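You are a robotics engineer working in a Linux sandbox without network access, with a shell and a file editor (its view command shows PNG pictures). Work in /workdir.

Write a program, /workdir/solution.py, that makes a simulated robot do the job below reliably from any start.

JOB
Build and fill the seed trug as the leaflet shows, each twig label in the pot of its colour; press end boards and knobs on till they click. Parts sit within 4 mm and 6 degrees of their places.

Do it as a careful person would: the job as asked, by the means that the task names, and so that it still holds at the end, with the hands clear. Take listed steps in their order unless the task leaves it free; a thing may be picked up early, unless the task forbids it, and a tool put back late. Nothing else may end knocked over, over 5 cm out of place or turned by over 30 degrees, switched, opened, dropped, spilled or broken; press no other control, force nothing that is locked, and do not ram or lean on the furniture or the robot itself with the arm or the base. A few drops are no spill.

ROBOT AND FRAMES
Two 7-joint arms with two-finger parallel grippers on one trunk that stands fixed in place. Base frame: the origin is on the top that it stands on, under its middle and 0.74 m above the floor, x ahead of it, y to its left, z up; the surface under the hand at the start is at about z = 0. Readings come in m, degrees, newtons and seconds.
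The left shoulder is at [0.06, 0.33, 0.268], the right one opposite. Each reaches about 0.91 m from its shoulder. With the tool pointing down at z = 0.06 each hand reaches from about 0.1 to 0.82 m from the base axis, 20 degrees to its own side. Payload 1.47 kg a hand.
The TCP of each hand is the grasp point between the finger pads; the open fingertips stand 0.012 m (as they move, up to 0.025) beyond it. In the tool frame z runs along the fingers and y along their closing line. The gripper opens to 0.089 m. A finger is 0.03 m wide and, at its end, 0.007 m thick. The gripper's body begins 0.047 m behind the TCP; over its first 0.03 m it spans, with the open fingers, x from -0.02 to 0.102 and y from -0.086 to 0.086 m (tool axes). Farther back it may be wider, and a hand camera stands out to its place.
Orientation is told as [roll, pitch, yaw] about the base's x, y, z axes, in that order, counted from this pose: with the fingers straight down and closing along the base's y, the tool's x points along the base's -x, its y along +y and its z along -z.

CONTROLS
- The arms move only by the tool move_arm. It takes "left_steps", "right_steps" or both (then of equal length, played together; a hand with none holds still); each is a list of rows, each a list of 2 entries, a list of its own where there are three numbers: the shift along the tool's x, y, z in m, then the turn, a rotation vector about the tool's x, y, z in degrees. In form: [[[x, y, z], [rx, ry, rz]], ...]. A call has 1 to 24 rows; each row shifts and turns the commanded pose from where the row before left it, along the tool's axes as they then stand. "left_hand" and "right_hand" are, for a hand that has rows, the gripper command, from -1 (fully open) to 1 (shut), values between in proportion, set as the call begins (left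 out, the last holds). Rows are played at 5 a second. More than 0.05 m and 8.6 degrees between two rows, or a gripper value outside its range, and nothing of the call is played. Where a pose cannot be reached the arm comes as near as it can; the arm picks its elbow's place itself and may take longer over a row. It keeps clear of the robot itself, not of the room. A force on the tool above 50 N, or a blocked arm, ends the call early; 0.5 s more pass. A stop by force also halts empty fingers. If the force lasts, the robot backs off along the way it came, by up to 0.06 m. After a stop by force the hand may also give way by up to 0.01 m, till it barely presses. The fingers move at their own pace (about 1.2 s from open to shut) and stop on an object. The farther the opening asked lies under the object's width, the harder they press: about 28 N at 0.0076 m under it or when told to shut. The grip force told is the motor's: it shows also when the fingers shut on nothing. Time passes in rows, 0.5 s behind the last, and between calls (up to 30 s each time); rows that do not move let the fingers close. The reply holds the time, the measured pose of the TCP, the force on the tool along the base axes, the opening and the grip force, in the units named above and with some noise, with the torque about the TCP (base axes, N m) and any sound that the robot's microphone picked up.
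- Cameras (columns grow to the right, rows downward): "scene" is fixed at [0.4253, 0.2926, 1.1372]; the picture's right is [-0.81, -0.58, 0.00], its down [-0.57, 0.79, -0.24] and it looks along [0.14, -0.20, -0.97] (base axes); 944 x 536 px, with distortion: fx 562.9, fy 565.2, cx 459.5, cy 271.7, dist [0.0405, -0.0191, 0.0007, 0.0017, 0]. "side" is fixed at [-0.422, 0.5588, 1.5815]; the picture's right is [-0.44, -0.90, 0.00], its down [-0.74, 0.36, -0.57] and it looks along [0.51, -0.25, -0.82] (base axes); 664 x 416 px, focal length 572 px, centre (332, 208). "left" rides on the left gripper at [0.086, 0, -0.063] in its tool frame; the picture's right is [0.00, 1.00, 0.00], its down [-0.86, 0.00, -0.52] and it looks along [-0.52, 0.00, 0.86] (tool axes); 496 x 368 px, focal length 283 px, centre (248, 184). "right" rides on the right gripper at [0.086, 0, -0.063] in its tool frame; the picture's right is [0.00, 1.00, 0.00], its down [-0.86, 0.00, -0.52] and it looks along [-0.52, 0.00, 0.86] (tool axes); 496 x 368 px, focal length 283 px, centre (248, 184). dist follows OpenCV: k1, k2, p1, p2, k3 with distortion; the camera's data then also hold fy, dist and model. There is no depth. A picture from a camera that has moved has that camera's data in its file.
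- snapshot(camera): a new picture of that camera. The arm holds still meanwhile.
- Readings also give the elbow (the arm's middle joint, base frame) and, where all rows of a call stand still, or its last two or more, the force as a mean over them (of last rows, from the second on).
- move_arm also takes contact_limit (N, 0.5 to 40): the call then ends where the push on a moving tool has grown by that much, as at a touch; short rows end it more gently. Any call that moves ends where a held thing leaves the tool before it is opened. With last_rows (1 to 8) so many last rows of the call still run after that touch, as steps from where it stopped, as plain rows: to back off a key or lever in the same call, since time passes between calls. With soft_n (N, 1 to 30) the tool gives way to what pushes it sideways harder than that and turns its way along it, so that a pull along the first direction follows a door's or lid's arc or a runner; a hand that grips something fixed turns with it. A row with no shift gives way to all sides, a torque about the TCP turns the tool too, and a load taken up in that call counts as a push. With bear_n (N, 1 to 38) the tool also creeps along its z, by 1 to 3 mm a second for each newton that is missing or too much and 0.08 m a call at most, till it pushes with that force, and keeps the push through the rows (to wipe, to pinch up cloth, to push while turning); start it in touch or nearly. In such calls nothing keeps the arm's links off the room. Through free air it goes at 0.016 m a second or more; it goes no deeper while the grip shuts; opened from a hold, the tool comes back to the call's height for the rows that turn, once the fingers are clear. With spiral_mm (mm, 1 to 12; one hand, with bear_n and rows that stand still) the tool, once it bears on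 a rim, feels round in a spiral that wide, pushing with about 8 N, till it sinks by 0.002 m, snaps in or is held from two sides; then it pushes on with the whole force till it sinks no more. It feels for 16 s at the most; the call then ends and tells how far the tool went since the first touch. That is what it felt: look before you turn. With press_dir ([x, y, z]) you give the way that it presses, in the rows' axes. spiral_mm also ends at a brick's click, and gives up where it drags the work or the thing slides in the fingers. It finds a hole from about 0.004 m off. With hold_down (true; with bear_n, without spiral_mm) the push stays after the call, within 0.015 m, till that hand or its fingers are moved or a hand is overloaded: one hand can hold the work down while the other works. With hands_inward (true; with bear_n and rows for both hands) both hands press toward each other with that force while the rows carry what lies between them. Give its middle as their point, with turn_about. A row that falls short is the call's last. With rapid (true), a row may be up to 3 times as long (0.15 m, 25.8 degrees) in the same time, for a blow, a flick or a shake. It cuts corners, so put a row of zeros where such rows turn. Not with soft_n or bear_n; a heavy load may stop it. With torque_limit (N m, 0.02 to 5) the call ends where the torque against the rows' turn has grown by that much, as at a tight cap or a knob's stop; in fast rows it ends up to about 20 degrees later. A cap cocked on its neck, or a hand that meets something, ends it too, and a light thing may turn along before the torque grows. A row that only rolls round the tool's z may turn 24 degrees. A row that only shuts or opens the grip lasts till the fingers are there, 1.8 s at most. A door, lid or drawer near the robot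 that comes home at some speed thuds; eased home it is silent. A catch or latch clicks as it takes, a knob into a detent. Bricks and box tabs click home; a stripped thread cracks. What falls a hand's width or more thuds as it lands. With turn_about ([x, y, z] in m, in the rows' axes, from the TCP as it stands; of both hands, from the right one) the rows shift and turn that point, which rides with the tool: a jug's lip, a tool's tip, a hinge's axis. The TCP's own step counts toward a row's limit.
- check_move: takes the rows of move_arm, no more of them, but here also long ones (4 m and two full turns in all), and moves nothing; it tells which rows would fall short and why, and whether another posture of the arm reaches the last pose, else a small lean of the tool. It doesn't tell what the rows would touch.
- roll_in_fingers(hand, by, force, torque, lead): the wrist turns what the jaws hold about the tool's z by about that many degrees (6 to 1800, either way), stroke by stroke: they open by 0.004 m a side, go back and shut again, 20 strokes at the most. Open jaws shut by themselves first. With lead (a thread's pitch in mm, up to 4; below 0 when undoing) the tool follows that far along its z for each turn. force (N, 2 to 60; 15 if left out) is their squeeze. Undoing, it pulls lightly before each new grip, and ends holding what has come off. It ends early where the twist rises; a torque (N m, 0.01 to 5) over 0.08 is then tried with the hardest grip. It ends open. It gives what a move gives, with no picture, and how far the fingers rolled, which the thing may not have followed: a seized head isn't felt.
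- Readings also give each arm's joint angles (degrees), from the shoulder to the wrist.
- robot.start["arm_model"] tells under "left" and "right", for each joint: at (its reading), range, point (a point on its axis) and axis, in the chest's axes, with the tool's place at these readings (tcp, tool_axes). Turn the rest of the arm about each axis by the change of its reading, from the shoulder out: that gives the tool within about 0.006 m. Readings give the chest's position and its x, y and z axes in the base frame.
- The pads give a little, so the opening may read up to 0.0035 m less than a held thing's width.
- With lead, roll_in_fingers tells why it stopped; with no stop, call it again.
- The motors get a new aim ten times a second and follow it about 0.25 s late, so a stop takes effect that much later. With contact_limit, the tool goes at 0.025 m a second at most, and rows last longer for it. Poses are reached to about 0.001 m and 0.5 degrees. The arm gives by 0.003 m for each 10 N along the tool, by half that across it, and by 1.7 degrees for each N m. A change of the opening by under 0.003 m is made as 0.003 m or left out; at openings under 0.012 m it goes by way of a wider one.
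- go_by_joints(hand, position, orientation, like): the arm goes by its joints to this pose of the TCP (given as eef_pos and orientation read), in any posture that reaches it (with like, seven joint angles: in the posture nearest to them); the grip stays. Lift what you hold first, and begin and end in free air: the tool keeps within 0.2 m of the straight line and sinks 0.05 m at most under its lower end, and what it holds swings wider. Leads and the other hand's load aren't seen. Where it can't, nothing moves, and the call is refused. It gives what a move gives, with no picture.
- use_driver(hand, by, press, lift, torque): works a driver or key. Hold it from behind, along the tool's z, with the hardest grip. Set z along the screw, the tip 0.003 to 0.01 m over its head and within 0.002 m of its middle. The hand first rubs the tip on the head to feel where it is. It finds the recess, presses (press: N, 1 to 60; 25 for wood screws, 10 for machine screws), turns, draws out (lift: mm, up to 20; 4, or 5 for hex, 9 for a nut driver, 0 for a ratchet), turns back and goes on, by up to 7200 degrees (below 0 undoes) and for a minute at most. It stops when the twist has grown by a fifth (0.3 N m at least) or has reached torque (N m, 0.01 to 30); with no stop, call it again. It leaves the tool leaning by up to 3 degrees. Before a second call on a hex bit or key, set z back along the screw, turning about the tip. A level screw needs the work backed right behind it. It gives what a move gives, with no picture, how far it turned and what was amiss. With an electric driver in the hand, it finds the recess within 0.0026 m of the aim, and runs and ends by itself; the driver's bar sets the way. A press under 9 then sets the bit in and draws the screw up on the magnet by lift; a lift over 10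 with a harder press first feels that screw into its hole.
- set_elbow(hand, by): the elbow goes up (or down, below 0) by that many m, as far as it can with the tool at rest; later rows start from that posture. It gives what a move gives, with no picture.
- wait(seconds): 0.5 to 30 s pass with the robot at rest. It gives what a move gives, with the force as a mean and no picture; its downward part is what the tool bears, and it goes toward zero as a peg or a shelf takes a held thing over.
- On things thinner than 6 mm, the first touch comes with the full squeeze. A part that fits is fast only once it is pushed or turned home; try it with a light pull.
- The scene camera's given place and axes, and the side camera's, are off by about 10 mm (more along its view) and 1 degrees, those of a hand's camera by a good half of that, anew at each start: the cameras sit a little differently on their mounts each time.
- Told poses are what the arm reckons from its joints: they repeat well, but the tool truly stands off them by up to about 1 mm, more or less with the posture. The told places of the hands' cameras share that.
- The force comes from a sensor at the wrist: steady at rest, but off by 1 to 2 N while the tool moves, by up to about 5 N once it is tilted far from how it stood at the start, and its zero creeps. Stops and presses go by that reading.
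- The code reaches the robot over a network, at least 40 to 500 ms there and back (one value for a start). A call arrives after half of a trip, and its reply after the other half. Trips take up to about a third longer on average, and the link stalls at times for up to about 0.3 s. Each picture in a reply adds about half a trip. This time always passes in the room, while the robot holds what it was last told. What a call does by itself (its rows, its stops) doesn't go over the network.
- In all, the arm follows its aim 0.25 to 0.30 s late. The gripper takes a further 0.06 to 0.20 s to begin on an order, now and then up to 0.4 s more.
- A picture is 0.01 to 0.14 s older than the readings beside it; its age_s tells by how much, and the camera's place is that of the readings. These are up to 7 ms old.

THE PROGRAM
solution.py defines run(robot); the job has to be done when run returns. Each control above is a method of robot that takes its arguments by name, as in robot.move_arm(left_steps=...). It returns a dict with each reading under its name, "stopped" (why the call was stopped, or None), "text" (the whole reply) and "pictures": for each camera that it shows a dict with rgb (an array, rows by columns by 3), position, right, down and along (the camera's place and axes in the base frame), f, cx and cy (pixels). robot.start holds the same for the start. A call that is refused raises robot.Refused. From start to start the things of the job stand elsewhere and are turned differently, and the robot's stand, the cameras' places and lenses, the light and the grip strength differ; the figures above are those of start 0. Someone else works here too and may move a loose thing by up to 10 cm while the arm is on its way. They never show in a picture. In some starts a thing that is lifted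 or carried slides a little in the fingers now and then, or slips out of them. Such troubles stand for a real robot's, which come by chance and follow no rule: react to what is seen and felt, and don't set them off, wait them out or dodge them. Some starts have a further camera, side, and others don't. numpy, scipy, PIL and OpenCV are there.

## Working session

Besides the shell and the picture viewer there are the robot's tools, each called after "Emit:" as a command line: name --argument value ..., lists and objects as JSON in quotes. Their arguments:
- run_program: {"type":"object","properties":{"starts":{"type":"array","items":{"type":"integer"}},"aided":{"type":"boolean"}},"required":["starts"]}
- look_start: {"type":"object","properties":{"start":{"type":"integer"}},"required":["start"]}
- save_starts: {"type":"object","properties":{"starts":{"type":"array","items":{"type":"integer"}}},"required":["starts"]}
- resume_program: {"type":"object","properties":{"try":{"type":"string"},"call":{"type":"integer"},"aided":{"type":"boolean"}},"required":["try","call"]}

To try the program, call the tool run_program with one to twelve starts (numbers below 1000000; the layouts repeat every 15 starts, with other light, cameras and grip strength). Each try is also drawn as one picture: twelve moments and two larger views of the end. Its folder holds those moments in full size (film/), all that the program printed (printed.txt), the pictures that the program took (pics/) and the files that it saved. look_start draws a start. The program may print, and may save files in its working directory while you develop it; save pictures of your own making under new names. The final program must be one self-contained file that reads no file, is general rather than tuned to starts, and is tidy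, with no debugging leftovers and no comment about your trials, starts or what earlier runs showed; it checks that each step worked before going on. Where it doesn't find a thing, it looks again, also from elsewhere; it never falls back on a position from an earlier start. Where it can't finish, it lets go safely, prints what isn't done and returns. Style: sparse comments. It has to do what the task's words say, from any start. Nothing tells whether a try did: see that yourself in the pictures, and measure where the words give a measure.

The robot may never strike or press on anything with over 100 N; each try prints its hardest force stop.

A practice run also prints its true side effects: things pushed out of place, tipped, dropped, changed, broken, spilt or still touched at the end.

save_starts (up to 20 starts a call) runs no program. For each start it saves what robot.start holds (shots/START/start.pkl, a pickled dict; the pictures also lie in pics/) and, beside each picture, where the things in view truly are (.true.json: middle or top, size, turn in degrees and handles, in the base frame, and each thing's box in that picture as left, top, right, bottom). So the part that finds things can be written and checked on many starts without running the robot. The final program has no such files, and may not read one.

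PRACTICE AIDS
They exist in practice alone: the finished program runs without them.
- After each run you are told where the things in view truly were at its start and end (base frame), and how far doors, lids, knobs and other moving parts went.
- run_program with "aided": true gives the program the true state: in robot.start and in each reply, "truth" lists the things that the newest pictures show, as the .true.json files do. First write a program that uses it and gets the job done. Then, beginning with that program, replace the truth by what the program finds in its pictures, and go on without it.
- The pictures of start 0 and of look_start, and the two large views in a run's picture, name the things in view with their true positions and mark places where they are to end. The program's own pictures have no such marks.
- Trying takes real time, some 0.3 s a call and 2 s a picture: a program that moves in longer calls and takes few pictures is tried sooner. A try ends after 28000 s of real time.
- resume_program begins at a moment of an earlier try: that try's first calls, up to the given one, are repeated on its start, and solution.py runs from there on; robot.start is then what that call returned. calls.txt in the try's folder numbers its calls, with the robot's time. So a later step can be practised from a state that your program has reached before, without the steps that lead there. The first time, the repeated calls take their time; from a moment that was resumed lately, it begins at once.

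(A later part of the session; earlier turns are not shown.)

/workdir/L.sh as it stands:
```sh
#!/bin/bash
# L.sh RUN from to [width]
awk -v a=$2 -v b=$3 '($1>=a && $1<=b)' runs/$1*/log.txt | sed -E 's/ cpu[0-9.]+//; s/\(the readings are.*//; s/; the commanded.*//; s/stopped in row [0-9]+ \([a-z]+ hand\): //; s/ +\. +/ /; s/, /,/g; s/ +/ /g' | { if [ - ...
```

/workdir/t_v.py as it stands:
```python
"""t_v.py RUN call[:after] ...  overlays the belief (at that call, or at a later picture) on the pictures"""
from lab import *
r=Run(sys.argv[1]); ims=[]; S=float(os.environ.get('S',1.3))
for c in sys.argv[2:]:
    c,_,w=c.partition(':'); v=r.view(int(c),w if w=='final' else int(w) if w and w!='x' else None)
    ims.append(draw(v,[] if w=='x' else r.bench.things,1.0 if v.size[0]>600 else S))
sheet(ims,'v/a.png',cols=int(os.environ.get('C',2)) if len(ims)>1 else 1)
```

```bash
cd /workdir; Q=1 ./L.sh 042_start113 0 40 210; grep -c pop runs/042*/log.txt
```

```text
 1 move l 9 t2 [423.8,186.6,400.2] F [0.0,0.0,0.0] w88.8 q [38,-16,-14,104,-4,91,-155] 
 2 go_b l 0 t6 [196.2,636.8,410.8] F [-0.1,-0.1,0.2] w88.8 q [-66,-25,0,111,0,94,0] miss0 
 3 go_b l 0 t8 [224.0,698.0,276.4] F [0.4,0.2,0.3] w88.8 q [-65,-6,-1,114,0,82,0] miss1 
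 4 move r 9 t10 [454.4,-211.6,400.5] F [0.1,-0.2,0.1] w88.8 q [94,-28,-57,99,-23,96,-142] 
 5 go_b r 0 t14 [196.1,-637.3,410.3] F [0.0,0.1,0.1] w88.8 q [-66,-25,0,111,0,94,0] miss0 
 6 go_b r 0 t16 [224.4,-699.3,276.6] F [0.2,0.0,0.2] w88.8 q [-64,-6,-2,114,0,82,0] miss2 
 7 PIC scene
 8 go_b l 0 t29 [570.7,440.0,363.5] F [1.0,1.4,0.4] w88.8 q [-40,4,15,96,32,79,-42] miss13 
 9 go_b l 0 t31 [589.1,-2.7,512.3] F [2.5,2.1,0.3] w88.8 q [8,14,6,79,66,76,-86] miss1 
 10 go_b l 0 t32 [588.8,-1.8,352.2] F [1.9,2.1,0.6] w88.8 q [8,15,7,99,72,67,-108] miss3 
 11 PIC left
 11 take_stock missing ['leaflet']
 12 go_b l 0 t34 [445.2,-41.6,349.5] F [1.4,1.3,1.6] w88.8 q [16,0,12,109,50,68,-97] miss12 
 13 PIC left
 13 take_stock missing ['leaflet']
 14 go_b l 0 t36 [421.2,109.0,393.6] F [1.1,0.5,1.3] w88.8 q [17,-14,-2,110,32,84,-94] miss1 
 15 PIC left
 15 take_stock missing ['leaflet']
 16 go_b l 0 t40 [376.3,283.7,409.4] F [0.7,0.5,0.4] w88.8 q [-4,-34,-3,121,20,89,-81] miss1 
 17 PIC left
 17 make_sure_of leaflet (558.9 458.1 0.0 y0.5 l0.0)
 18 go_b l 0 t43 [596.1,-7.0,202.8] F [-0.2,-0.4,0.1] w88.8 q [32,36,2,71,-4,75,-56] miss2 
 19 PIC left
 20 go_b l 0 t48 [596.8,89.5,189.7] F [0.4,0.5,0.9] w88.8 q [17,20,2,100,20,56,98] miss1 
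 21 PIC left
 22 go_b l 0 t50 [467.6,52.1,135.4] F [-0.3,0.1,-1.0] w88.8 q [42,16,2,114,-28,61,117] miss2 
 23 go_b l 0 t52 [400.2,-35.1,171.1] F [0.3,2.2,-2.3] w88.8 q [68,11,1,128,-75,66,135] miss4 
 24 PIC left
 25 go_b r 0 t55 [558.2,-480.7,247.6] F [0.2,-0.3,0.3] w88.8 q [-20,11,0,100,5,72,-34] miss0 
 26 go_b r 0 t57 [643.5,-213.1,260.9] F [1.4,-0.4,-0.4] w88.8 q [6,21,2,86,12,70,-57] miss21 stopped (right hand): the force on the tool passed its limit at 54 N 
 27 go_b l 0 t60 [528.4,472.9,349.2] F [-1.1,-1.3,-0.8] w88.8 q [3,11,-2,91,-37,96,67] miss3 
 28 go_b l 0 t63 [224.4,697.6,516.5] F [0.4,-0.1,0.9] w88.8 q [-63,10,-4,53,0,127,0] miss4 
 29 go_b l 0 t65 [224.6,698.0,275.9] F [0.1,0.1,0.6] w88.8 q [-60,-6,-5,114,0,82,0] miss6 
 30 go_b r 0 t68 [223.4,-699.6,276.9] F [0.1,-0.7,-0.1] w88.8 q [-62,-6,-4,114,0,82,0] miss4 
 31 PIC scene
runs/042_start105/log.txt:0
runs/042_start106/log.txt:0
runs/042_start107/log.txt:0
runs/042_start108/log.txt:0
runs/042_start109/log.txt:0
runs/042_start110/log.txt:0
runs/042_start111/log.txt:0
runs/042_start112/log.txt:1
runs/042_start113/log.txt:0
runs/042_start114/log.txt:0
```

```bash
cd /workdir && n=$(grep "passed its limit" runs/042_start107/log.txt | head -1 | awk '{print $1}'); Q=1 ./L.sh 042_start107 $((n-12)) $((n+10)) 200
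```

```text
436 PIC right
437 move r 14 conta=3 t998 [236.1,38.5,98.5] F [-0.2,0.2,-0.2] w23.6 q [60,0,4,140,0,40,-5] 
438 move r 1 right=1 t999 [236.1,38.5,98.6] F [-0.3,0.2,-0.5] w9.2 q [60,0,4,140,0,40,-5] 
439 move r 11 t1002 [237.2,38.9,168.6] F [0.1,0.4,-0.4] w9.2 q [60,-7,5,135,1,52,-5] 
440 PIC right
440 HELD red label slide [-0.4 -0.1 3.1 | 0.0 -2.6 -0.0] sup [[0.92,50.0]]
441 go_b l 0 t1006 [480.4,436.0,221.9] F [0.2,0.2,-0.9] w55.6 q [8,-2,-22,119,-1,69,14] miss23 
442 go_b l 0 t1009 [224.2,698.0,276.5] F [0.6,0.2,-0.6] w55.6 q [-62,-6,-4,114,0,82,0] miss4 
443 go_b r 0 t1012 [237.9,39.0,409.7] F [-0.3,0.4,-0.6] w9.2 q [57,-11,6,99,1,92,-6] miss2 
444 go_b r 0 t1014 [553.6,-11.6,192.8] F [0.0,0.2,-0.7] w9.2 q [32,22,1,94,0,61,-9] miss1 
445 move l 1 left_=-1 t1016 [224.1,698.0,276.4] F [0.5,0.1,-0.6] w88.3 q [-62,-6,-4,114,0,82,0] 
446 go_b l 0 t1019 [604.1,603.6,146.3] F [-0.5,-0.5,-1.5] w88.3 q [-25,18,-4,125,-26,1,2] miss1 
447 go_b l 0 t1023 [506.0,71.5,149.1] F [0.8,1.0,-2.7] w88.3 q [-61,79,66,150,-34,-30,-63] miss71 
448 go_b l 0 t1024 [490.9,57.0,67.4] F [-0.3,1.0,-0.2] w88.3 q [-37,66,45,145,-40,-50,-41] miss14 stopped (left hand): the force on the tool passed its limit at 75 N 
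449 go_b l 0 t1032 [518.1,122.1,295.2] F [1.4,1.1,-2.5] w88.3 q [-2,26,-5,118,-88,-79,37] miss1 
450 go_b l 0 t1034 [518.5,122.2,135.4] F [1.0,1.0,-2.5] w88.3 q [-2,50,-4,117,-82,-81,14] miss2 
451 PIC left
452 PIC right
452 HELD red label slide [3.2 0.0 -4.9 | -0.1 -0.0 -0.0] sup [[0.85,47.0],[0.73,48.0]] carrier [-0.6 -1.3 -0.0 | 0.0 -0.0 -0.1] [[0.37,41.0],[0.78,18.0]]
453 move r 12 conta=6 t1039 [552.7,-12.9,158.1] F [0.0,0.3,-0.7] w9.2 q [32,26,1,94,0,60,-9] 
454 PIC left
455 PIC right
455 HELD red label slide [1.9 0.0 7.6 | 0.0 0.4 -0.0] sup [[0.77,52.0],[0.79,47.0]] carrier [-0.1 -0.5 0.0 | -0.0 0.0 0.0] [[0.56,39.0],[0.94,17.0]]
456 move r 8 conta=6 t1044 [552.9,-11.4,170.0] F [-0.1,-0.1,-0.7] w9.2 q [32,26,1,92,0,63,-9] 
457 PIC left
458 PIC right
458 HELD red label slide [2.0 0.2 8.7 | -0.1 0.4 0.0] sup [[0.62,58.0],[0.8,56.0]] carrier [-0.2 -0.3 0.0 | 0.0 -0.0 -0.2] [[0.65,40.0],[0.89,18.0]]
```

```bash
cd /workdir && ls runs/042_start113/film runs/042_start113/pics | head -40; cat runs/042_start113/calls.txt | sed -n 20,30p; python3 t_v.py 042_start113 19 21 24 31 && echo ok
```

```text
runs/042_start113/film:
00_0s.png
01_6s.png
02_14s.png
03_16s.png
04_29s.png
05_34s.png
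06_39s.png
07_48s.png
08_55s.png
09_63s.png
10_68s.png
11_68s.png

runs/042_start113/pics:
000_left.json
000_left.png
000_right.json
000_right.png
000_scene.json
000_scene.png
000_side.json
000_side.png
009_scene.json
009_scene.png
014_left.json
014_left.png
017_left.json
017_left.png
019_left.json
019_left.png
022_left.json
022_left.png
024_left.json
024_left.png
027_left.json
027_left.png
030_left.json
030_left.png
039_scene.json
20 48.1 s go_by_joints
21 48.3 s snapshot
22 50.4 s go_by_joints
23 52.2 s go_by_joints
24 52.3 s snapshot
25 55.1 s go_by_joints
26 56.6 s go_by_joints
27 60.1 s go_by_joints
28 63.1 s go_by_joints
29 65.2 s go_by_joints
30 67.6 s go_by_joints
ok
```

View /workdir/runs/042_start113/film.png

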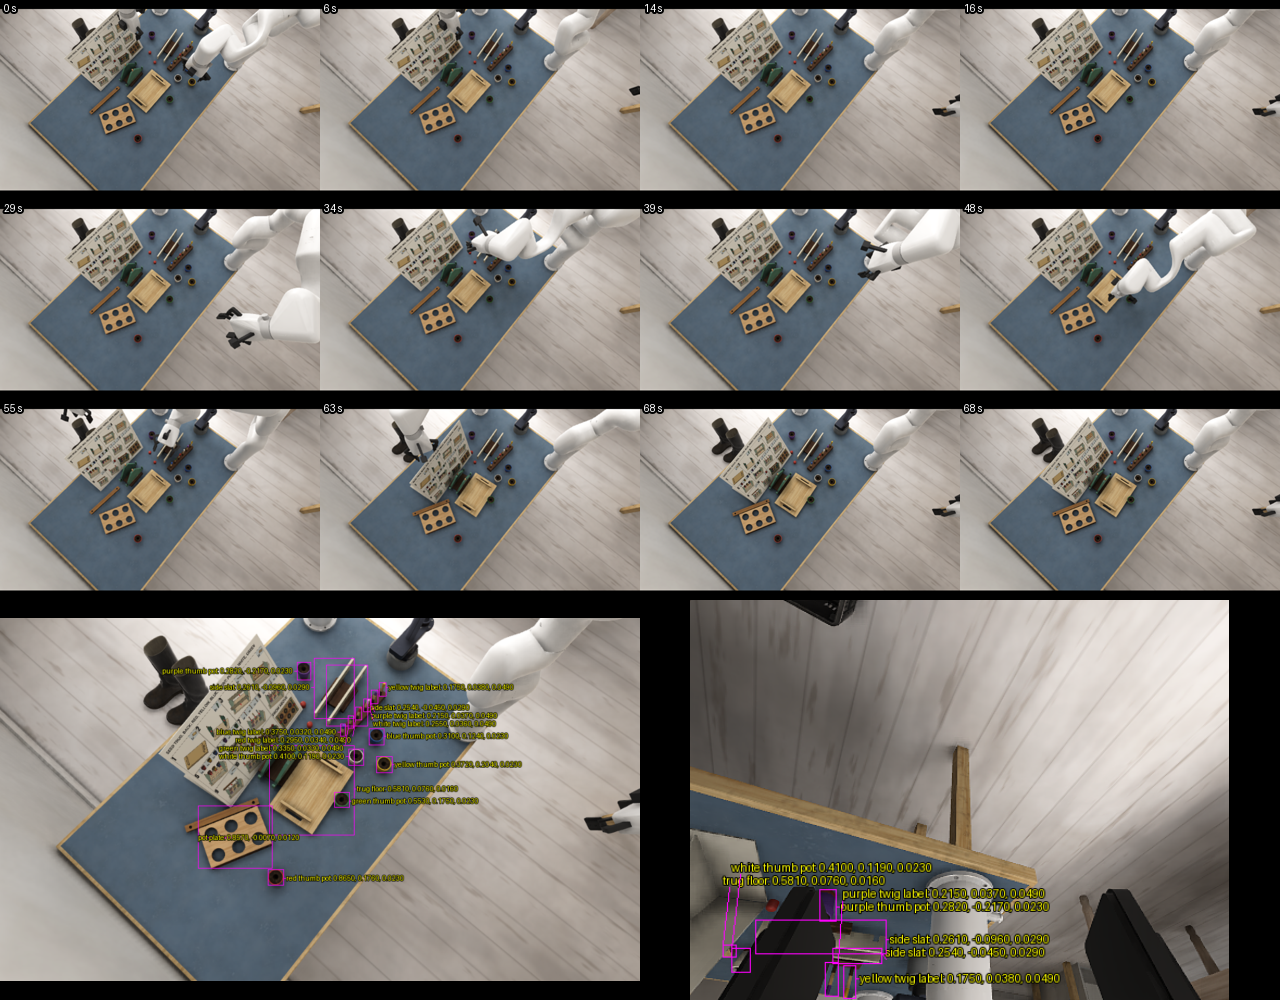

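```bash
cd /workdir && ls && wc -l src/*.py && cat build.sh && ls runs | tail -15
```

```text
L.sh
__pycache__
brief.sh
build.sh
cache
dev
e.py
e2.py
ed.py
fitlib.py
lab.py
layouts.py
m_col.py
m_end.py
m_end2.py
m_fix.py
m_floor.py
m_link.py
m_link2.py
m_link3.py
m_link4.py
m_rest.py
main.py
mkresume.py
pics
runs
shots
sims.sh
solution.py
src
src_old1
src_old2
src_old3
src_old4
src_old5
src_old6
start0
t_b.py
t_b2.py
t_c.py
t_cal.py
t_chk.py
t_col.py
t_dbg.py
t_drag.py
t_e.py
t_far.py
t_find.py
t_fl.py
t_fl2.py
t_gr.py
t_gr2.py
t_gr3.py
t_h.py
t_hx.py
t_k.py
t_k2.py
t_k3.py
t_k4.py
t_kn.py
t_l.py
t_l2.py
t_l3.py
t_leaf.py
t_len.py
t_len2.py
t_len3.py
t_map.py
t_n.py
t_near.py
t_o.py
t_o2.py
t_perch.py
t_perch2.py
t_plan.py
t_pop.py
t_pr.py
t_r.py
t_rand.py
t_rt.py
t_s.py
t_shape.py
t_sim.py
t_slide.py
t_surf.py
t_u.py
t_u2.py
t_u3.py
t_v.py
t_w.py
t_x.py
t_x2.py
t_x3.py
t_y.py
t_z.py
t_zoom.py
tools.py
tr.py
v
worlds
x_base.py
   196 src/10_geometry.py
   128 src/20_arm.py
   248 src/30_shapes.py
   419 src/40_sight.py
   403 src/50_hand.py
   412 src/60_bench.py
   180 src/70_grips.py
   521 src/80_job.py
  2507 total
#!/bin/bash
cd /workdir; cat src/*.py > main.py; cat main.py $@ > solution.py; python3 -m py_compile solution.py
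039_start94
039_start96
039_start97
040_start116
041_start96
042_start105
042_start106
042_start107
042_start108
042_start109
042_start110
042_start111
042_start112
042_start113
042_start114
```

```bash
cd /workdir && cat src/10_geometry.py src/20_arm.py
```

```text
"""Builds and fills the seed trug: finds each part by sight, fits it by sight and feel, and checks it."""
import contextlib
import copy
import functools
import itertools

import cv2
import numpy as np
from scipy.optimize import linear_sum_assignment
from scipy.spatial.transform import Rotation

MM = 0.001
UP = np.array([0.0, 0.0, 1.0])
CHANCE = np.random.default_rng(0)


class Trouble(Exception):
    """A step did not work."""


class Stuck(Trouble):
    """A step did not work, and is not likely to at another try."""


# ---------------------------------------------------------------- poses and boxes

def shift(x=0.0, y=0.0, z=0.0):
    pose = np.eye(4)
    pose[:3, 3] = x, y, z
    return pose


def turn(axis, degrees):
    pose = np.eye(4)
    i, j = {"x": (1, 2), "y": (2, 0), "z": (0, 1)}[axis]
    c, s = np.cos(np.radians(degrees)), np.sin(np.radians(degrees))
    pose[i, i], pose[i, j], pose[j, i], pose[j, j] = c, -s, s, c
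    return pose


def flat(x, y, z, yaw=0.0):
    return shift(x, y, z) @ turn("z", yaw)


def twist(six):
    """The pose for a shift and a rotation vector, or one pose for each of many."""
    six = np.asarray(six, float)
    pose = np.tile(np.eye(4), six.shape[:-1] + (1, 1))
    pose[..., :3, 3], pose[..., :3, :3] = six[..., :3], Rotation.from_rotvec(six[..., 3:]).as_matrix()
    return pose


def untwist(pose):
    return np.r_[pose[:3, 3], Rotation.from_matrix(pose[:3, :3]).as_rotvec()]


def inverse(pose):
    return np.linalg.inv(pose)


def apply(pose, points):
    return np.asarray(points) @ pose[:3, :3].T + pose[:3, 3]


def unit(v):
    return v / (np.linalg.norm(v, axis=-1, keepdims=True) + 1e-12)


def yaw_of(pose):
    return np.degrees(np.arctan2(pose[1, 0], pose[0, 0]))


def lean_of(pose):
    return np.degrees(np.arccos(np.clip(pose[2, 2], -1, 1)))


def has_fallen(pose):
    return bool(lean_of(pose) > 15)


def apart(a, b):
    return np.linalg.norm(a[:3, 3] - b[:3, 3])


def angle_between(a, b):
    return np.degrees(Rotation.from_matrix(a[:3, :3].T @ b[:3, :3]).magnitude())


def raised(pose, by, up=UP):
    return shift(*up * by) @ pose


CORNERS = np.array(list(itertools.product((-1, 1), repeat=3)), float)


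class Boxes:
    """Oriented boxes, each rounded off by a radius."""

    def __init__(self, poses=(), halves=(), radii=()):
        self.poses = np.reshape(poses, (-1, 4, 4))
        self.halves = np.reshape(halves, (-1, 3))
        self.radii = np.reshape(radii, -1)

    def __len__(self):
        return len(self.poses)

    def __add__(self, other):
        return join([self, other])

    def at(self, poses):
        """Copies of the boxes at one pose or at each of many."""
        poses = np.reshape(poses, (-1, 1, 4, 4))
        return Boxes(poses @ self.poses, np.tile(self.halves, (len(poses), 1)), np.tile(self.radii, len(poses)))

    def grown(self, by):
        return Boxes(self.poses, self.halves, self.radii + by)

    def mirrored(self):
        mirror = np.diag([1, -1, 1, 1])
        return Boxes(mirror @ self.poses @ mirror, self.halves, self.radii)

    def extents(self):
        return np.einsum("nij,nj->ni", abs(self.poses[:, :3, :3]), self.halves) + self.radii[:, None]

    def corners(self):
        local = CORNERS * (self.halves + self.radii[:, None])[:, None]
        return local @ self.poses[:, :3, :3].transpose(0, 2, 1) + self.poses[:, None, :3, 3]

    def bottom(self):
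        return self.poses[:, 2, 3] - self.extents()[:, 2]

    def gaps(self, other, most=0.05):
        """For each box, a lower bound of its distance from the other boxes."""
        gaps = np.full(len(self), most)
        offset = other.poses[None, :, :3, 3] - self.poses[:, None, :3, 3]
        near = (abs(offset) < self.extents()[:, None] + other.extents()[None] + most).all(2)
        i, j = np.nonzero(near)
        if not len(i):
            return gaps
        mine = self.poses[i, :3, :3].transpose(0, 2, 1)
        theirs = other.poses[j, :3, :3].transpose(0, 2, 1)
        offset = offset[i, j]
        crossed = np.cross(mine[:, :, None], theirs[:, None]).reshape(-1, 9, 3)
        axes = unit(np.concatenate([mine, theirs, crossed, offset[:, None]], 1))
        across = axes.transpose(0, 2, 1)
        room = (abs(offset[:, None] @ across) - self.halves[i, None] @ abs(mine @ across)
                - other.halves[j, None] @ abs(theirs @ across))[:, 0]
        room[abs(axes).sum(2) < 0.5] = -1.0
        np.minimum.at(gaps, i, room.max(1) - self.radii[i] - other.radii[j])
        return gaps

    def contain(self, points):
        local = (points[None] - self.poses[:, None, :3, 3]) @ self.poses[:, :3, :3]
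        return (abs(local) <= (self.halves + self.radii[:, None])[:, None]).all(2).any(0)

    def hide(self, eye, points):
        """Which points the boxes hide from the eye."""
        if not len(self) or not len(points):
            return np.zeros(len(points), bool)
        low, high = np.minimum(points.min(0), eye), np.maximum(points.max(0), eye)
        centres, extents = self.poses[:, :3, 3], self.extents()
        near = ((centres + extents > low) & (centres - extents < high)).all(1)
        axes = self.poses[near, :3, :3]
        start = (points[None] - centres[near, None]) @ axes
        way = (eye - points)[None] @ axes + 1e-12
        half = (self.halves + self.radii[:, None])[near, None]
        a, b = (-half - start) / way, (half - start) / way
        return (np.minimum(a, b).max(2).clip(0) < np.maximum(a, b).min(2).clip(None, 1)).any(0)


def join(groups):
    groups = [Boxes(), *groups]
    return Boxes(*(np.concatenate([getattr(g, part) for g in groups]) for part in ("poses", "halves", "radii")))


# Sizes of shapes are written in mm.

def block(x0, x1, y0, y1, z0, z1):
    low, high = np.array([x0, y0, z0]) * MM, np.array([x1, y1, z1]) * MM
    return Boxes(shift(*(low + high) / 2), abs(high - low) / 2, 0.0)


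def bar(a, b, width=0.0, depth=0.0, radius=0.0):
    a, b = np.array(a) * MM, np.array(b) * MM
    along = unit(b - a)
    side = unit(np.cross(along, np.eye(3)[abs(along).argmin()]))
    pose = shift(*(a + b) / 2)
    pose[:3, :3] = np.stack([np.cross(side, along), side, along], 1)
    return Boxes(pose, [width * MM / 2, depth * MM / 2, np.linalg.norm(b - a) / 2], radius * MM)


def drum(radius, z0, z1, sides=8):
    half = radius * np.tan(np.pi / sides)
    return block(-radius, radius, -half, half, z0, z1).at([turn("z", 360 * k / sides) for k in range(sides // 2)])


# ---------------------------------------------------------------- the robot's body

HANDS = ("left", "right")
FULL_OPENING = 0.0888
LINKS = np.array([[0, 0, 0], [0, 0, 0], [0, 0, 293], [52.5, 0, 0], [-77.5, 0, 342.5], [0, 0, 0], [-76, 0, 97]]) * MM
TOOL = shift(z=0.1498) @ turn("z", 180)
FINGERS_DOWN = turn("y", 180)
LENS = shift(0.086, 0, -0.063) @ turn("y", -31.1) @ turn("z", 90)
LINK_BOXES = {
    1: block(0, 0, -70, 8, 0, 115).grown(0.06),
    2: bar((0, 0, -170), (0, 0, -70), radius=56) + bar((0, 0, -90), (52, -20, 0), radius=58),
    3: join([bar((0, -25, 0), (0, 75, 0), radius=62), bar((0, 68, 0), (-77, 65, 80), radius=58),
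             bar((0, 0, 0), (-77, 0, 80), radius=56), bar((0, 60, 0), (-77, 0, 190), radius=55),
             block(-77, -77, 0, 50, 80, 125).grown(0.054), bar((-77, 0, 80), (-77, 0, 230), radius=51)]),
    4: block(0, 0, -18, 44, -70, 0).grown(0.047),
    5: block(-76, 0, -12, 12, 0, 0).grown(0.046) + bar((-76, 0, 5), (-76, 0, 65), radius=45),
}
MAST = join([drum(52, 0, 50), block(-130, 45, -32, 32, 0, 125), block(-65, -20, -22, 22, 0, 1000),
             block(-110, 80, -70, 70, 680, 1000)])
WALLS = block(-400, -230, -2000, 2000, 0, 2000) + block(1120, 1300, -2000, 2000, 0, 2000)
COLUMN = join([drum(70, 0, 110, 12), drum(54, 0, 300, 12), block(-95, -50, -30, 30, 0, 70)])
PALM = join([block(-23, 23, -53, 53, -77, -45), block(-31, 31, -53, 53, -115, -77),
             block(-38, 38, -53, 53, -180, -115), block(-58, -30, -18, 18, -119, -79)])
CAMERA_BODY = block(72, 104, -14, 14, -96, -58) + bar((34, 0, -122), (82, 0, -88), 9, 9)


def finger_swing(opening):
    return np.arcsin((opening / 2 - 0.0089) / 0.055)


def tip_reach(opening):
    """How far the fingertips stand beyond the TCP."""
    return 0.055 * np.cos(finger_swing(opening)) - 0.030


def finger_boxes(opening):
    y, tip = opening / 2 / MM, tip_reach(opening) / MM
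    swing = finger_swing(opening) + np.radians(26)
    knuckle = (0, 35 + 47 * np.sin(swing), -90 + 47 * np.cos(swing))
    finger = join([block(-15.3, 15.3, y, y + 7, tip - 38, tip), block(-10, 10, y, y + 14, tip - 38, tip - 13),
                   block(-15, 15, y + 1, y + 19, tip - 54, tip - 38),
                   bar((0, y + 14, tip - 48), knuckle, 8, 0, radius=7), bar(knuckle, (0, 35, -90), radius=8)])
    return finger.at([np.eye(4), turn("z", 180)])


def hand_boxes(opening):
    return finger_boxes(opening) + PALM + CAMERA_BODY


class Arm:
    """Kinematics of one arm; joint angles in degrees, many postures at a time."""

    def __init__(self, model, chest):
        self.shoulder = np.array(model["point"][0]) + chest
        self.sign = np.sign(model["axis"][0][2])
        self.limits = np.array(model["range"]) + [[8, -8], [8, -8], [8, -8], [36, -18], [8, -8], [8, -8], [12, -12]]
        self.column = COLUMN.at(shift(*self.shoulder[:2]))
        self.parts = {k: boxes if self.shoulder[1] > 0 else boxes.mirrored() for k, boxes in LINK_BOXES.items()}
        self.crown = Boxes(shift(*self.shoulder), [0, 0, 0], 0.1)

    def frames(self, joints):
        joints = np.radians(np.reshape(joints, (-1, 7)))
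        pose, frames = shift(*self.shoulder), []
        for k in range(7):
            i, j, angle = (2, 0, joints[:, k]) if k % 2 else (0, 1, self.sign * joints[:, k])
            step = np.tile(shift(*LINKS[k]), (len(joints), 1, 1))
            step[:, i, i] = step[:, j, j] = np.cos(angle)
            step[:, j, i], step[:, i, j] = np.sin(angle), -np.sin(angle)
            pose = pose @ step
            frames.append(pose)
        return frames + [pose @ TOOL]

    def tool(self, joints):
        return self.frames(joints)[-1]

    def links(self, joints):
        """The links' boxes, one group for each link."""
        frames = self.frames(joints)
        return [boxes.at(frames[k]) for k, boxes in self.parts.items()]

    def first_guess(self, poses):
        along = poses[:, :3, 2]
        knee = poses[:, :3, 3] - 0.2468 * along - self.shoulder
        bearing = np.arctan2(knee[:, 1], knee[:, 0])
        pitch = np.arctan2(along[:, 0] * np.cos(bearing) + along[:, 1] * np.sin(bearing), along[:, 2]) % (2 * np.pi)
        out = np.hypot(knee[:, 0], knee[:, 1]) + 0.076 * np.cos(pitch)
        height = knee[:, 2] - 0.076 * np.sin(pitch)
        upper, fore = np.hypot(0.0525, 0.293), np.hypot(0.0775, 0.3425)
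        bend = np.arccos(np.clip((out ** 2 + height ** 2 - upper ** 2 - fore ** 2) / (2 * upper * fore), -1, 0.98))
        lift = np.arctan2(out, height) - np.arctan2(fore * np.sin(bend), upper + fore * np.cos(bend))
        joints = np.zeros((len(poses), 7))
        joints[:, 0] = self.sign * np.degrees(bearing)
        joints[:, 1] = np.degrees(lift) - 10.2
        joints[:, 3] = np.degrees(bend) + 22.9
        joints[:, 5] = np.degrees(pitch) - joints[:, 1] - joints[:, 3]
        rest = self.tool(joints)[:, :3, :3].transpose(0, 2, 1) @ poses[:, :3, :3]
        joints[:, 6] = self.sign * np.degrees(np.arctan2(rest[:, 1, 0] - rest[:, 0, 1], rest[:, 0, 0] + rest[:, 1, 1]))
        return joints

    def flipped_guess(self, poses):
        """Postures with the wrist turned over, which reach nearer to the shoulder."""
        joints = self.solve(poses)[0]
        roll = -150 * np.sign(joints[:, 4])
        return np.c_[joints[:, :2], 0 * roll, joints[:, 3].clip(None, 150), roll, -joints[:, 5], joints[:, 6] + 180]

    def solve(self, poses, like=None):
        """Elbow-up postures for the tool poses, or those nearest to `like`; and which of them can be taken."""
        poses = np.reshape(poses, (-1, 4, 4))
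        like = self.first_guess(poses) if like is None else np.broadcast_to(like, (len(poses), 7))
        joints = like.astype(float)
        for _ in range(10):
            frames = self.frames(joints)
            tool = frames[-1]
            error = np.c_[poses[:, :3, 3] - tool[:, :3, 3],
                          0.1 * np.cross(tool[:, :3, :3], poses[:, :3, :3], axis=1).sum(2)]
            axes = np.stack([f[:, :3, 1] if k % 2 else self.sign * f[:, :3, 2] for k, f in enumerate(frames[:7])], 1)
            levers = tool[:, None, :3, 3] - np.stack([f[:, :3, 3] for f in frames[:7]], 1)
            jacobian = np.concatenate([np.cross(axes, levers), 0.2 * axes], 2)
            ease = np.radians(like - joints) * [0, 0, 0.7, 0, 0.2, 0, 0]
            wanted = error - (ease[:, None] @ jacobian)[:, 0]
            square = jacobian.transpose(0, 2, 1) @ jacobian + 2e-6 * np.eye(6)
            step = ease + (jacobian @ np.linalg.solve(square, wanted[..., None]))[..., 0]
            joints += np.degrees(step / np.maximum(1, abs(step).max(1, keepdims=True) / 0.5))
        joints = (joints + 180) % 360 - 180
        within = ((joints > self.limits[:, 0]) & (joints < self.limits[:, 1])).all(1)
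        return joints, within & (abs(error).max(1) < 0.001) & (abs(joints[:, 2]) < 45)
```

```bash
cd /workdir && cat src/50_hand.py
```

```text
# ---------------------------------------------------------------- moving

STILL = [[0.0, 0.0, 0.0], [0.0, 0.0, 0.0]]
ROW_SHIFT, ROW_TURN = 0.04, 8.0
SLIDING = np.array([1, 0, 1, 0, 1, 0])
LEVERS = np.array([1.0, 1.0, 0.7, 0.8, 0.4, 0.5, 0.25])


class Barred(Trouble):
    """An arm cannot get to where it was sent."""


def eased(rows):
    """Fractions along a stretch that would take this many rows at full speed, with a soft start and end."""
    steps = np.arange(int(np.ceil(rows + 1.2)))
    speed = np.minimum(1, (np.minimum(steps, steps[::-1]) + 0.6) / 1.8)
    return np.cumsum(speed) / speed.sum()


def straight(start, goal, step):
    way = untwist(inverse(start) @ goal)
    rows = max(apart(start, goal) / step, angle_between(start, goal) / ROW_TURN * ROW_SHIFT / 2 / step)
    return [start @ twist(way * part) for part in eased(rows)]


def gaps_at(boxes, poses, obstacles, most):
    """For each pose, the gap between the boxes there and the obstacles."""
    return boxes.at(poses).gaps(obstacles, most).reshape(-1, len(boxes)).min(1)


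def room(boxes, poses, obstacles, most=0.05):
    """The same, with the table as a further obstacle."""
    return np.minimum(gaps_at(boxes, poses, obstacles, most), boxes.at(poses).bottom().reshape(-1, len(boxes)).min(1))


class Hand:
    """One arm with its gripper and camera."""

    def __init__(self, bench, name):
        self.bench, self.name, self.camera = bench, name, Camera()
        self.arm = Arm(bench.state["arm_model"][name], bench.state["chest position"])
        self.held, self.grasp, self.grip, self.held_width = None, None, None, 0.0
        self.stand, self.failed = None, []
        side = np.sign(self.arm.shoulder[1])
        self.aloft = np.array([self.arm.sign * side * 66.0, -25, 0, 111, 0, 94, 0])
        self.parked = np.array([self.arm.sign * side * 66.0, -6, 0, 114, 0, 82, 0])

    def reading(self, key):
        return np.array(self.bench.state[f"{self.name}_{key}"], float)

    @property
    def other(self):
        return next(hand for hand in self.bench.hands if hand is not self)

    @property
    def pose(self):
        pose = shift(*self.reading("eef_pos"))
        pose[:3, :3] = Rotation.from_euler("xyz", self.reading("orientation"), degrees=True).as_matrix()
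        return pose @ FINGERS_DOWN

    @property
    def joints(self):
        return self.reading("joint angles")

    @property
    def opening(self):
        return float(self.reading("grip_width"))

    def body(self, joints=None):
        pose = self.pose if joints is None else self.arm.tool(joints)
        links = self.arm.links(self.joints if joints is None else joints)
        return join([*links, self.arm.column, hand_boxes(self.opening).at(pose)])

    def body_to_stay(self):
        """Its body where it stands if it holds something, else where it would wait."""
        return self.body(None if self.held else self.parked)

    def tool_boxes(self):
        boxes = hand_boxes(self.opening)
        if self.held:
            sunk = inverse(self.pose) @ raised(self.held.pose, -0.02)
            boxes += self.held.shape.boxes.at([self.grip, sunk])
        return boxes

    def take(self, thing, grasp):
        thing.rest_on(None)
        self.held, self.grasp, self.held_width = thing, grasp, self.opening
        self.grip = inverse(self.pose) @ thing.pose @ grasp.entry @ inverse(grasp.pose)
        self.square_grip()

    def grip_slack(self):
        """How far the held part may sit off its grip; the turn of a small one is too hard to see."""
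        return GRIPPED * [1, 1, 1, 1, min(self.held.shape.size / 0.06, 1) ** 2, 1] if self.grasp.firm else SETTLED

    def grasp_as_held(self):
        grasp = copy.copy(self.grasp)
        grasp.pose = inverse(self.grip)
        return grasp

    def square_grip(self):
        """The flat pads leave a part only a slide along them and a turn about their closing line."""
        if self.grasp.firm:
            self.grip = twist(untwist(self.grip @ self.grasp.pose) * SLIDING) @ inverse(self.grasp.pose)
        self.held.move(self.pose @ self.grip)

    def oddness(self, poses):
        """How many samples of its outline have to speak for each of these poses of the held part, to be believed."""
        pads = self.pose @ shift(z=0.012)
        changes = poses @ inverse(self.pose @ self.grip) @ pads - pads
        aside, drop = np.linalg.norm(changes[:, :2, 3], axis=1), abs(changes[:, 2, 3])
        return 800 * aside + 150 * drop + 25 * np.linalg.norm(changes[:, :3, 0], axis=1)

    def likely_slides(self, views, samples):
        """The poses to which the held part may have slid in the fingers that fit the views best."""
        pads = self.pose @ shift(z=0.012)
        down = unit(-UP @ pads[:3, :3] * [1, 0, 1])
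        moves = np.array([[*(down * drop + np.cross(down, [0, aside, 0])), 0, np.radians(angle), 0]
                          for drop in np.arange(-0.009, 0.042, 0.0015) for aside in (0, -0.003, 0.003, -0.007, 0.007)
                          for angle in (0, -3, 3, -6, 6, -10, 10, *range(-45, -10, 5), *range(15, 50, 5))])
        poses = pads @ twist(moves) @ inverse(pads) @ self.pose @ self.grip
        masks = {view: view.free_of(view.body) for view in views}
        scores = samples * outline_scores(masks, self.held.whole(), poses, 400) - self.oddness(poses)
        chosen = []
        for k in np.argsort(-scores)[:200]:
            if all(abs((moves[k] - moves[other]) / GRIPPED).max() > 0.9 for other in chosen):
                chosen.append(k)
        return poses[chosen[:3]]

    def sight_load(self, views):
        """Measures in the views how the part sits in the fingers."""
        thing, things = self.held, self.bench.things

        def fitted(pose):
            thing.move(pose)
            fit(views, {thing: self.grip_slack()}, things, (6, 4, 2.5, 1.5), axes={thing: self.pose})
            return thing.pose, *support(views, [thing], things)

        self.square_grip()
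        tries = [fitted(thing.pose)]
        samples = max(tries[0][2], 15)
        if tries[0][1] < 0.9:
            tries += [fitted(pose) for pose in self.likely_slides(views, samples)]
        poses, shares, _ = map(np.array, zip(*tries))
        thing.move(poses[np.argmax(samples * shares - self.oddness(poses))])
        slid = by_its_ends(views, thing)
        if apart(slid, thing.pose) > MM:
            fitted(slid)
        self.grip = inverse(self.pose) @ thing.pose

    def call(self, method, **arguments):
        try:
            self.bench.state = getattr(self.bench.robot, method)(**arguments)
        except self.bench.robot.Refused as refusal:
            raise Barred(f"the {self.name} arm refused a move: {refusal}") from None
        self.bench.clicks += ("snap" in self.bench.state["text"]) - ("pop" in self.bench.state["text"])
        for hand in self.bench.hands:
            hand.mind_load(hand is self and "left the tool" in (self.bench.state["stopped"] or ""))
        return self.bench.state["stopped"]

    def mind_load(self, gone):
        if self.held:
            self.held.move(self.pose @ self.grip)
            if gone or self.opening < self.held_width - 0.004:
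                thing, self.held = self.held, None
                self.bench.lose(thing)
                raise Trouble(f"the {thing} slipped out of the {self.name} hand")

    def play(self, rows, opening=None, **options):
        if opening is not None:
            options[f"{self.name}_hand"] = float(np.clip(1 - 2 * opening / FULL_OPENING, -1, 1))
        return self.call("move_arm", **{f"{self.name}_steps": rows}, **options)

    def rows_through(self, poses):
        steps = [untwist(inverse(a) @ b) for a, b in zip([self.pose, *poses], poses)]
        return [[step[:3].tolist(), np.degrees(step[3:]).tolist()] for step in steps]

    def follow(self, poses, **options):
        """Leads the tool through the poses; returns why it stopped early, if it did."""
        for part in np.array_split(poses, -(-len(poses) // 22)):
            stopped = self.play(self.rows_through(part) + [STILL] * 2, **options)
            if stopped:
                return stopped
        return None

    def glide(self, goal, step=0.015, **options):
        return self.follow(straight(self.pose, goal, step), **options)

    def is_at(self, goal, within=0.003):
        return apart(self.pose, goal) < within and angle_between(self.pose, goal) < within * 600

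    def arrive(self, goal, within=0.002):
        """Takes up what is left of the way to the goal."""
        for _ in range(2):
            if self.is_at(goal, within) or not self.is_at(goal, 0.025) or self.glide(goal, contact_limit=4):
                break
        if not self.is_at(goal):
            raise Barred(f"the {self.name} arm fell short")

    def bear(self, force, spiral=0, rows=()):
        """Presses straight down with this force, giving way sideways or else feeling round in a spiral."""
        manner = {"spiral_mm": spiral} if spiral else {"soft_n": 10 if rows else 1.5}
        self.play([STILL] * (4 if rows else 8) + list(rows), bear_n=force,
                  press_dir=(-UP @ self.pose[:3, :3]).tolist(), **manner)

    def set_opening(self, opening):
        if abs(opening - self.opening) > 0.002:
            self.play([STILL], opening)

    def arm_room(self, postures, obstacles, most=0.05):
        """The gap between the arm's links and the obstacles; the shoulder counts once the tall leaflet is found."""
        links = self.arm.links(postures)[0 if self.bench.all_of(LEAFLET) else 1:]
        return np.min([np.minimum(link.gaps(obstacles, most), link.bottom()).reshape(len(postures), -1).min(1)
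                       for link in links], 0)

    def robot_room(self, postures, tool, other):
        """The gap between this arm with its tool and the rest of the robot, at each posture."""
        own = gaps_at(tool, self.arm.tool(postures), MAST + other + self.arm.column + self.arm.crown, 0.06)
        return np.minimum(own, self.arm_room(postures, MAST + other, 0.06) + 0.02)

    def lifted(self, near, free):
        """Free ways up from this posture, drawn aside where need be, and back along the tool."""
        pose = self.arm.tool(near)[0]
        outward = unit((pose[:3, 3] - self.arm.shoulder) * [1, 1, 0])
        asides = [outward * pull for pull in (0, -0.03, -0.07, -0.12, -0.2, -0.3, 0.05, 0.12)]
        asides += [apply(turn("z", yaw), outward * 0.09) for yaw in (150, 210, 110, 250, 60, 300)]
        groups = [[shift(*(aside + UP * z)) @ pose for aside in asides] for z in (0.04, 0.09, 0.16, 0.24, 0.34)]
        groups += [[pose @ shift(z=-back)] for back in (0.08, 0.16) if lean_of(pose) < 165]
        ways = [[near]]
        for joints, fine in (self.arm.solve(group, near) for group in groups):
            further = (way + [posture] for posture in joints[fine & (abs(joints[:, 6] - near[6]) < 90)]
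                       for way in (ways[0], ways[-1]) if free(way[-1], posture))
            ways.extend(itertools.islice(further, 1))
        return ways

    def between(self, start, goal):
        """Postures close together on the joints' direct way."""
        poses = self.arm.tool(np.linspace(start, goal, 7))
        pace = max(apart(a, b) + angle_between(a, b) / 400 for a, b in zip(poses, poses[1:]))
        return np.linspace(start, goal, 3 + int(6 * pace / 0.02))

    def ways(self, start, goal, free):
        """Lists of postures to go by, from the most direct to ever wider detours."""
        yield [start, goal]
        ups, downs = self.lifted(start, free), self.lifted(goal, free)
        pairs = [(ups[i], downs[j]) for i, j in sorted(itertools.product(range(len(ups)), range(len(downs))), key=sum)]
        for up, down in pairs:
            yield up + down[::-1]
        for up, down in pairs:
            yield up + [np.r_[way[-1][0], self.aloft[1:6], way[-1][6]] for way in (up, down)] + down[::-1]

    def explore(self, start, goal, clear):
        """Grows a tree of random moves from either end till the two meet; returns the way, or None."""
        def grow(tree, toward):
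            path = min(tree, key=lambda path: np.linalg.norm((path[-1] - toward) * LEVERS))
            postures = self.between(path[-1], toward)
            count = np.logical_and.accumulate(clear(postures)).sum()
            if count == len(postures) or count > 3:
                tree.append(path + [toward if count == len(postures) else postures[count * 2 // 3]])
                return tree[-1]
            return path

        trees = [[start]], [[goal]]
        for turn_of in range(400):
            own, other = trees[turn_of % 2], trees[1 - turn_of % 2]
            toward = own[CHANCE.integers(len(own))][-1] + CHANCE.normal(size=7) * CHANCE.choice([3, 8, 20]) / LEVERS
            if CHANCE.random() < 0.3:
                toward[:6] = self.aloft[:6] + CHANCE.normal(size=6) * [50, 10, 0, 10, 20, 20]
            toward[2] *= 0.2
            path = grow(own, toward.clip(*self.arm.limits.T))
            back = grow(other, path[-1])
            if back[-1] is path[-1]:
                return (path + back[-2::-1])[::-1 if turn_of % 2 else 1]
        return None

    def route(self, goal, thorough):
        """Postures to go by on a free way to the goal posture, or None."""
        start = self.joints
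        tool, obstacles, other = self.tool_boxes(), self.bench.obstacles(self.held), self.other.body()
        ends = self.arm.tool([start, goal])

        def gaps(postures):
            poses = self.arm.tool(postures)
            return np.array([room(tool, poses, Boxes(), 1.0), room(tool, poses, obstacles),
                             self.arm_room(postures, obstacles), self.robot_room(postures, tool, other)])

        at_ends, verdicts = gaps(np.array([start, goal])), {}

        def clear(postures, berth):
            """The gaps asked for grow from what there is at either end."""
            poses = self.arm.tool(postures)
            away = (np.linalg.norm(poses[:, None, :3, 3] - ends[:, :3, 3], axis=2)
                    + 0.06 * np.linalg.norm(poses[:, None, :3, :3] - ends[:, :3, :3], axis=(2, 3)))
            grown = at_ends[:, None] - 0.004 + np.multiply.outer([0.3, 0.15, 0.07, 0.07], (away - 0.04).clip(0))
            return (gaps(postures) > np.minimum(grown.min(2), [[0.07], [berth], [berth], [min(berth, 0.025)]])).all(0)

        def free(a, b, berth):
            key = (frozenset((a.tobytes(), b.tobytes())), berth)
            if key not in verdicts:
                verdicts[key] = clear(self.between(a, b), berth).all()
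            return verdicts[key]

        usual, least = self.bench.berth, self.bench.berth * 0.6
        for berth, tries in ((0.045, 20), (usual, None), (least, None if thorough else 0)):
            ways = self.ways(start, goal, functools.partial(free, berth=min(berth, usual)))
            for way in itertools.islice(ways, tries):
                legs = list(zip(way, way[1:]))
                if all(free(*leg, berth) for leg in (legs[-1], *legs[:-1])):
                    return way[1:]
        path = self.explore(start, goal, functools.partial(clear, berth=least)) if thorough else None
        if not path:
            return None
        way = [0]
        while way[-1] < len(path) - 1:
            here = way[-1]
            further = (k for k in range(len(path) - 1, here + 1, -1) if free(path[here], path[k], least))
            way.append(next(further, here + 1))
        return [path[k] for k in way[1:]]

    def repose(self, joints):
        """Goes to a posture by the joints, which keeps the elbow up."""
        pose = self.arm.tool(joints)[0] @ inverse(FINGERS_DOWN)
        return self.call("go_by_joints", hand=self.name, position=pose[:3, 3].tolist(), like=joints.tolist(),
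                         orientation=Rotation.from_matrix(pose[:3, :3]).as_euler("xyz", degrees=True).tolist())

    def swing(self, goal):
        """Takes the joints' direct way to a posture, in stretches that are nearly straight."""
        postures = self.between(self.joints, goal)
        poses = self.arm.tool(postures)
        points = poses[:, :3, 3]
        bulge = np.linalg.norm(np.cross(points - points[0], unit(points[-1] - points[0])), axis=1).max()
        if bulge > 0.13 or points[:, 2].min() < points[[0, -1], 2].min() - 0.03:
            self.swing(postures.mean(0))
            self.swing(goal)
        elif abs(goal - self.joints).max() > 12 or not self.is_at(poses[-1]):
            try:
                stopped = self.repose(goal)
            except Barred:
                stopped = self.follow(poses[1:])
            if stopped:
                raise Trouble(f"the {self.name} arm was stopped on its way: {stopped}")

    def go(self, joints, make_room=True, thorough=True):
        """Goes to a posture by a free way; the other arm makes room if it has to."""
        self.withdraw()
        other = self.other
        movable = make_room and not other.held and not other.is_parked()
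        blocked = movable and self.robot_room(joints[None], self.tool_boxes(), other.body())[0] < 0.02
        way = None if blocked else self.route(joints, thorough and not movable)
        if way is None and movable:
            try:
                other.go(other.parked, False)
            except Barred:
                self.go(self.parked, False)
                other.go(other.parked, False)
            way = self.route(joints, thorough)
        if way is None:
            raise Barred(f"no free way for the {self.name} arm")
        for posture in way:
            self.swing(posture)

    def travel(self, joints, thorough=True):
        try:
            self.go(joints, thorough=thorough)
            self.arrive(self.arm.tool(joints)[0])
        except Trouble as trouble:
            if thorough or not isinstance(trouble, Barred):
                self.failed.append(joints)
            raise

    def dislike(self, joints):
        """A cost for postures like those that did not work out."""
        return sum(3.0 * ramp(abs(joints - failed).max(-1), span, 0) for failed in self.failed for span in (4, 6, 30))

    def prepare_fingers(self, opening):
        """Sets the opening of the empty hand, at the nearest place where the fingers have the room for it."""
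        self.withdraw()
        if abs(opening - self.opening) > 0.002:
            swept = join([hand_boxes(width) for width in np.linspace(self.opening, opening, 6)])
            postures = [way[-1] for way in self.lifted(self.joints, lambda a, b: True)] + [self.parked]
            first = np.argmax(room(swept, self.arm.tool(postures), self.bench.clutter() + self.other.body()) > 0.005)
            if first:
                self.go(postures[first])
            self.set_opening(opening)

    def approach(self, stand):
        self.travel(stand.joints_above)
        self.stand = stand

    def withdraw(self):
        """Rises straight out of the stand at which the hand has worked."""
        rise = (self.stand.above - self.pose)[:3, 3] @ self.stand.up if self.stand else 0.0
        if rise > 0.003 and self.glide(raised(self.pose, rise, self.stand.up), 0.01):
            raise Trouble(f"the {self.name} hand is caught")
        self.stand = None

    def is_parked(self):
        return self.is_at(self.arm.tool(self.parked)[0], 0.02)

    def park(self):
        if not self.is_parked():
            self.go(self.parked)
```

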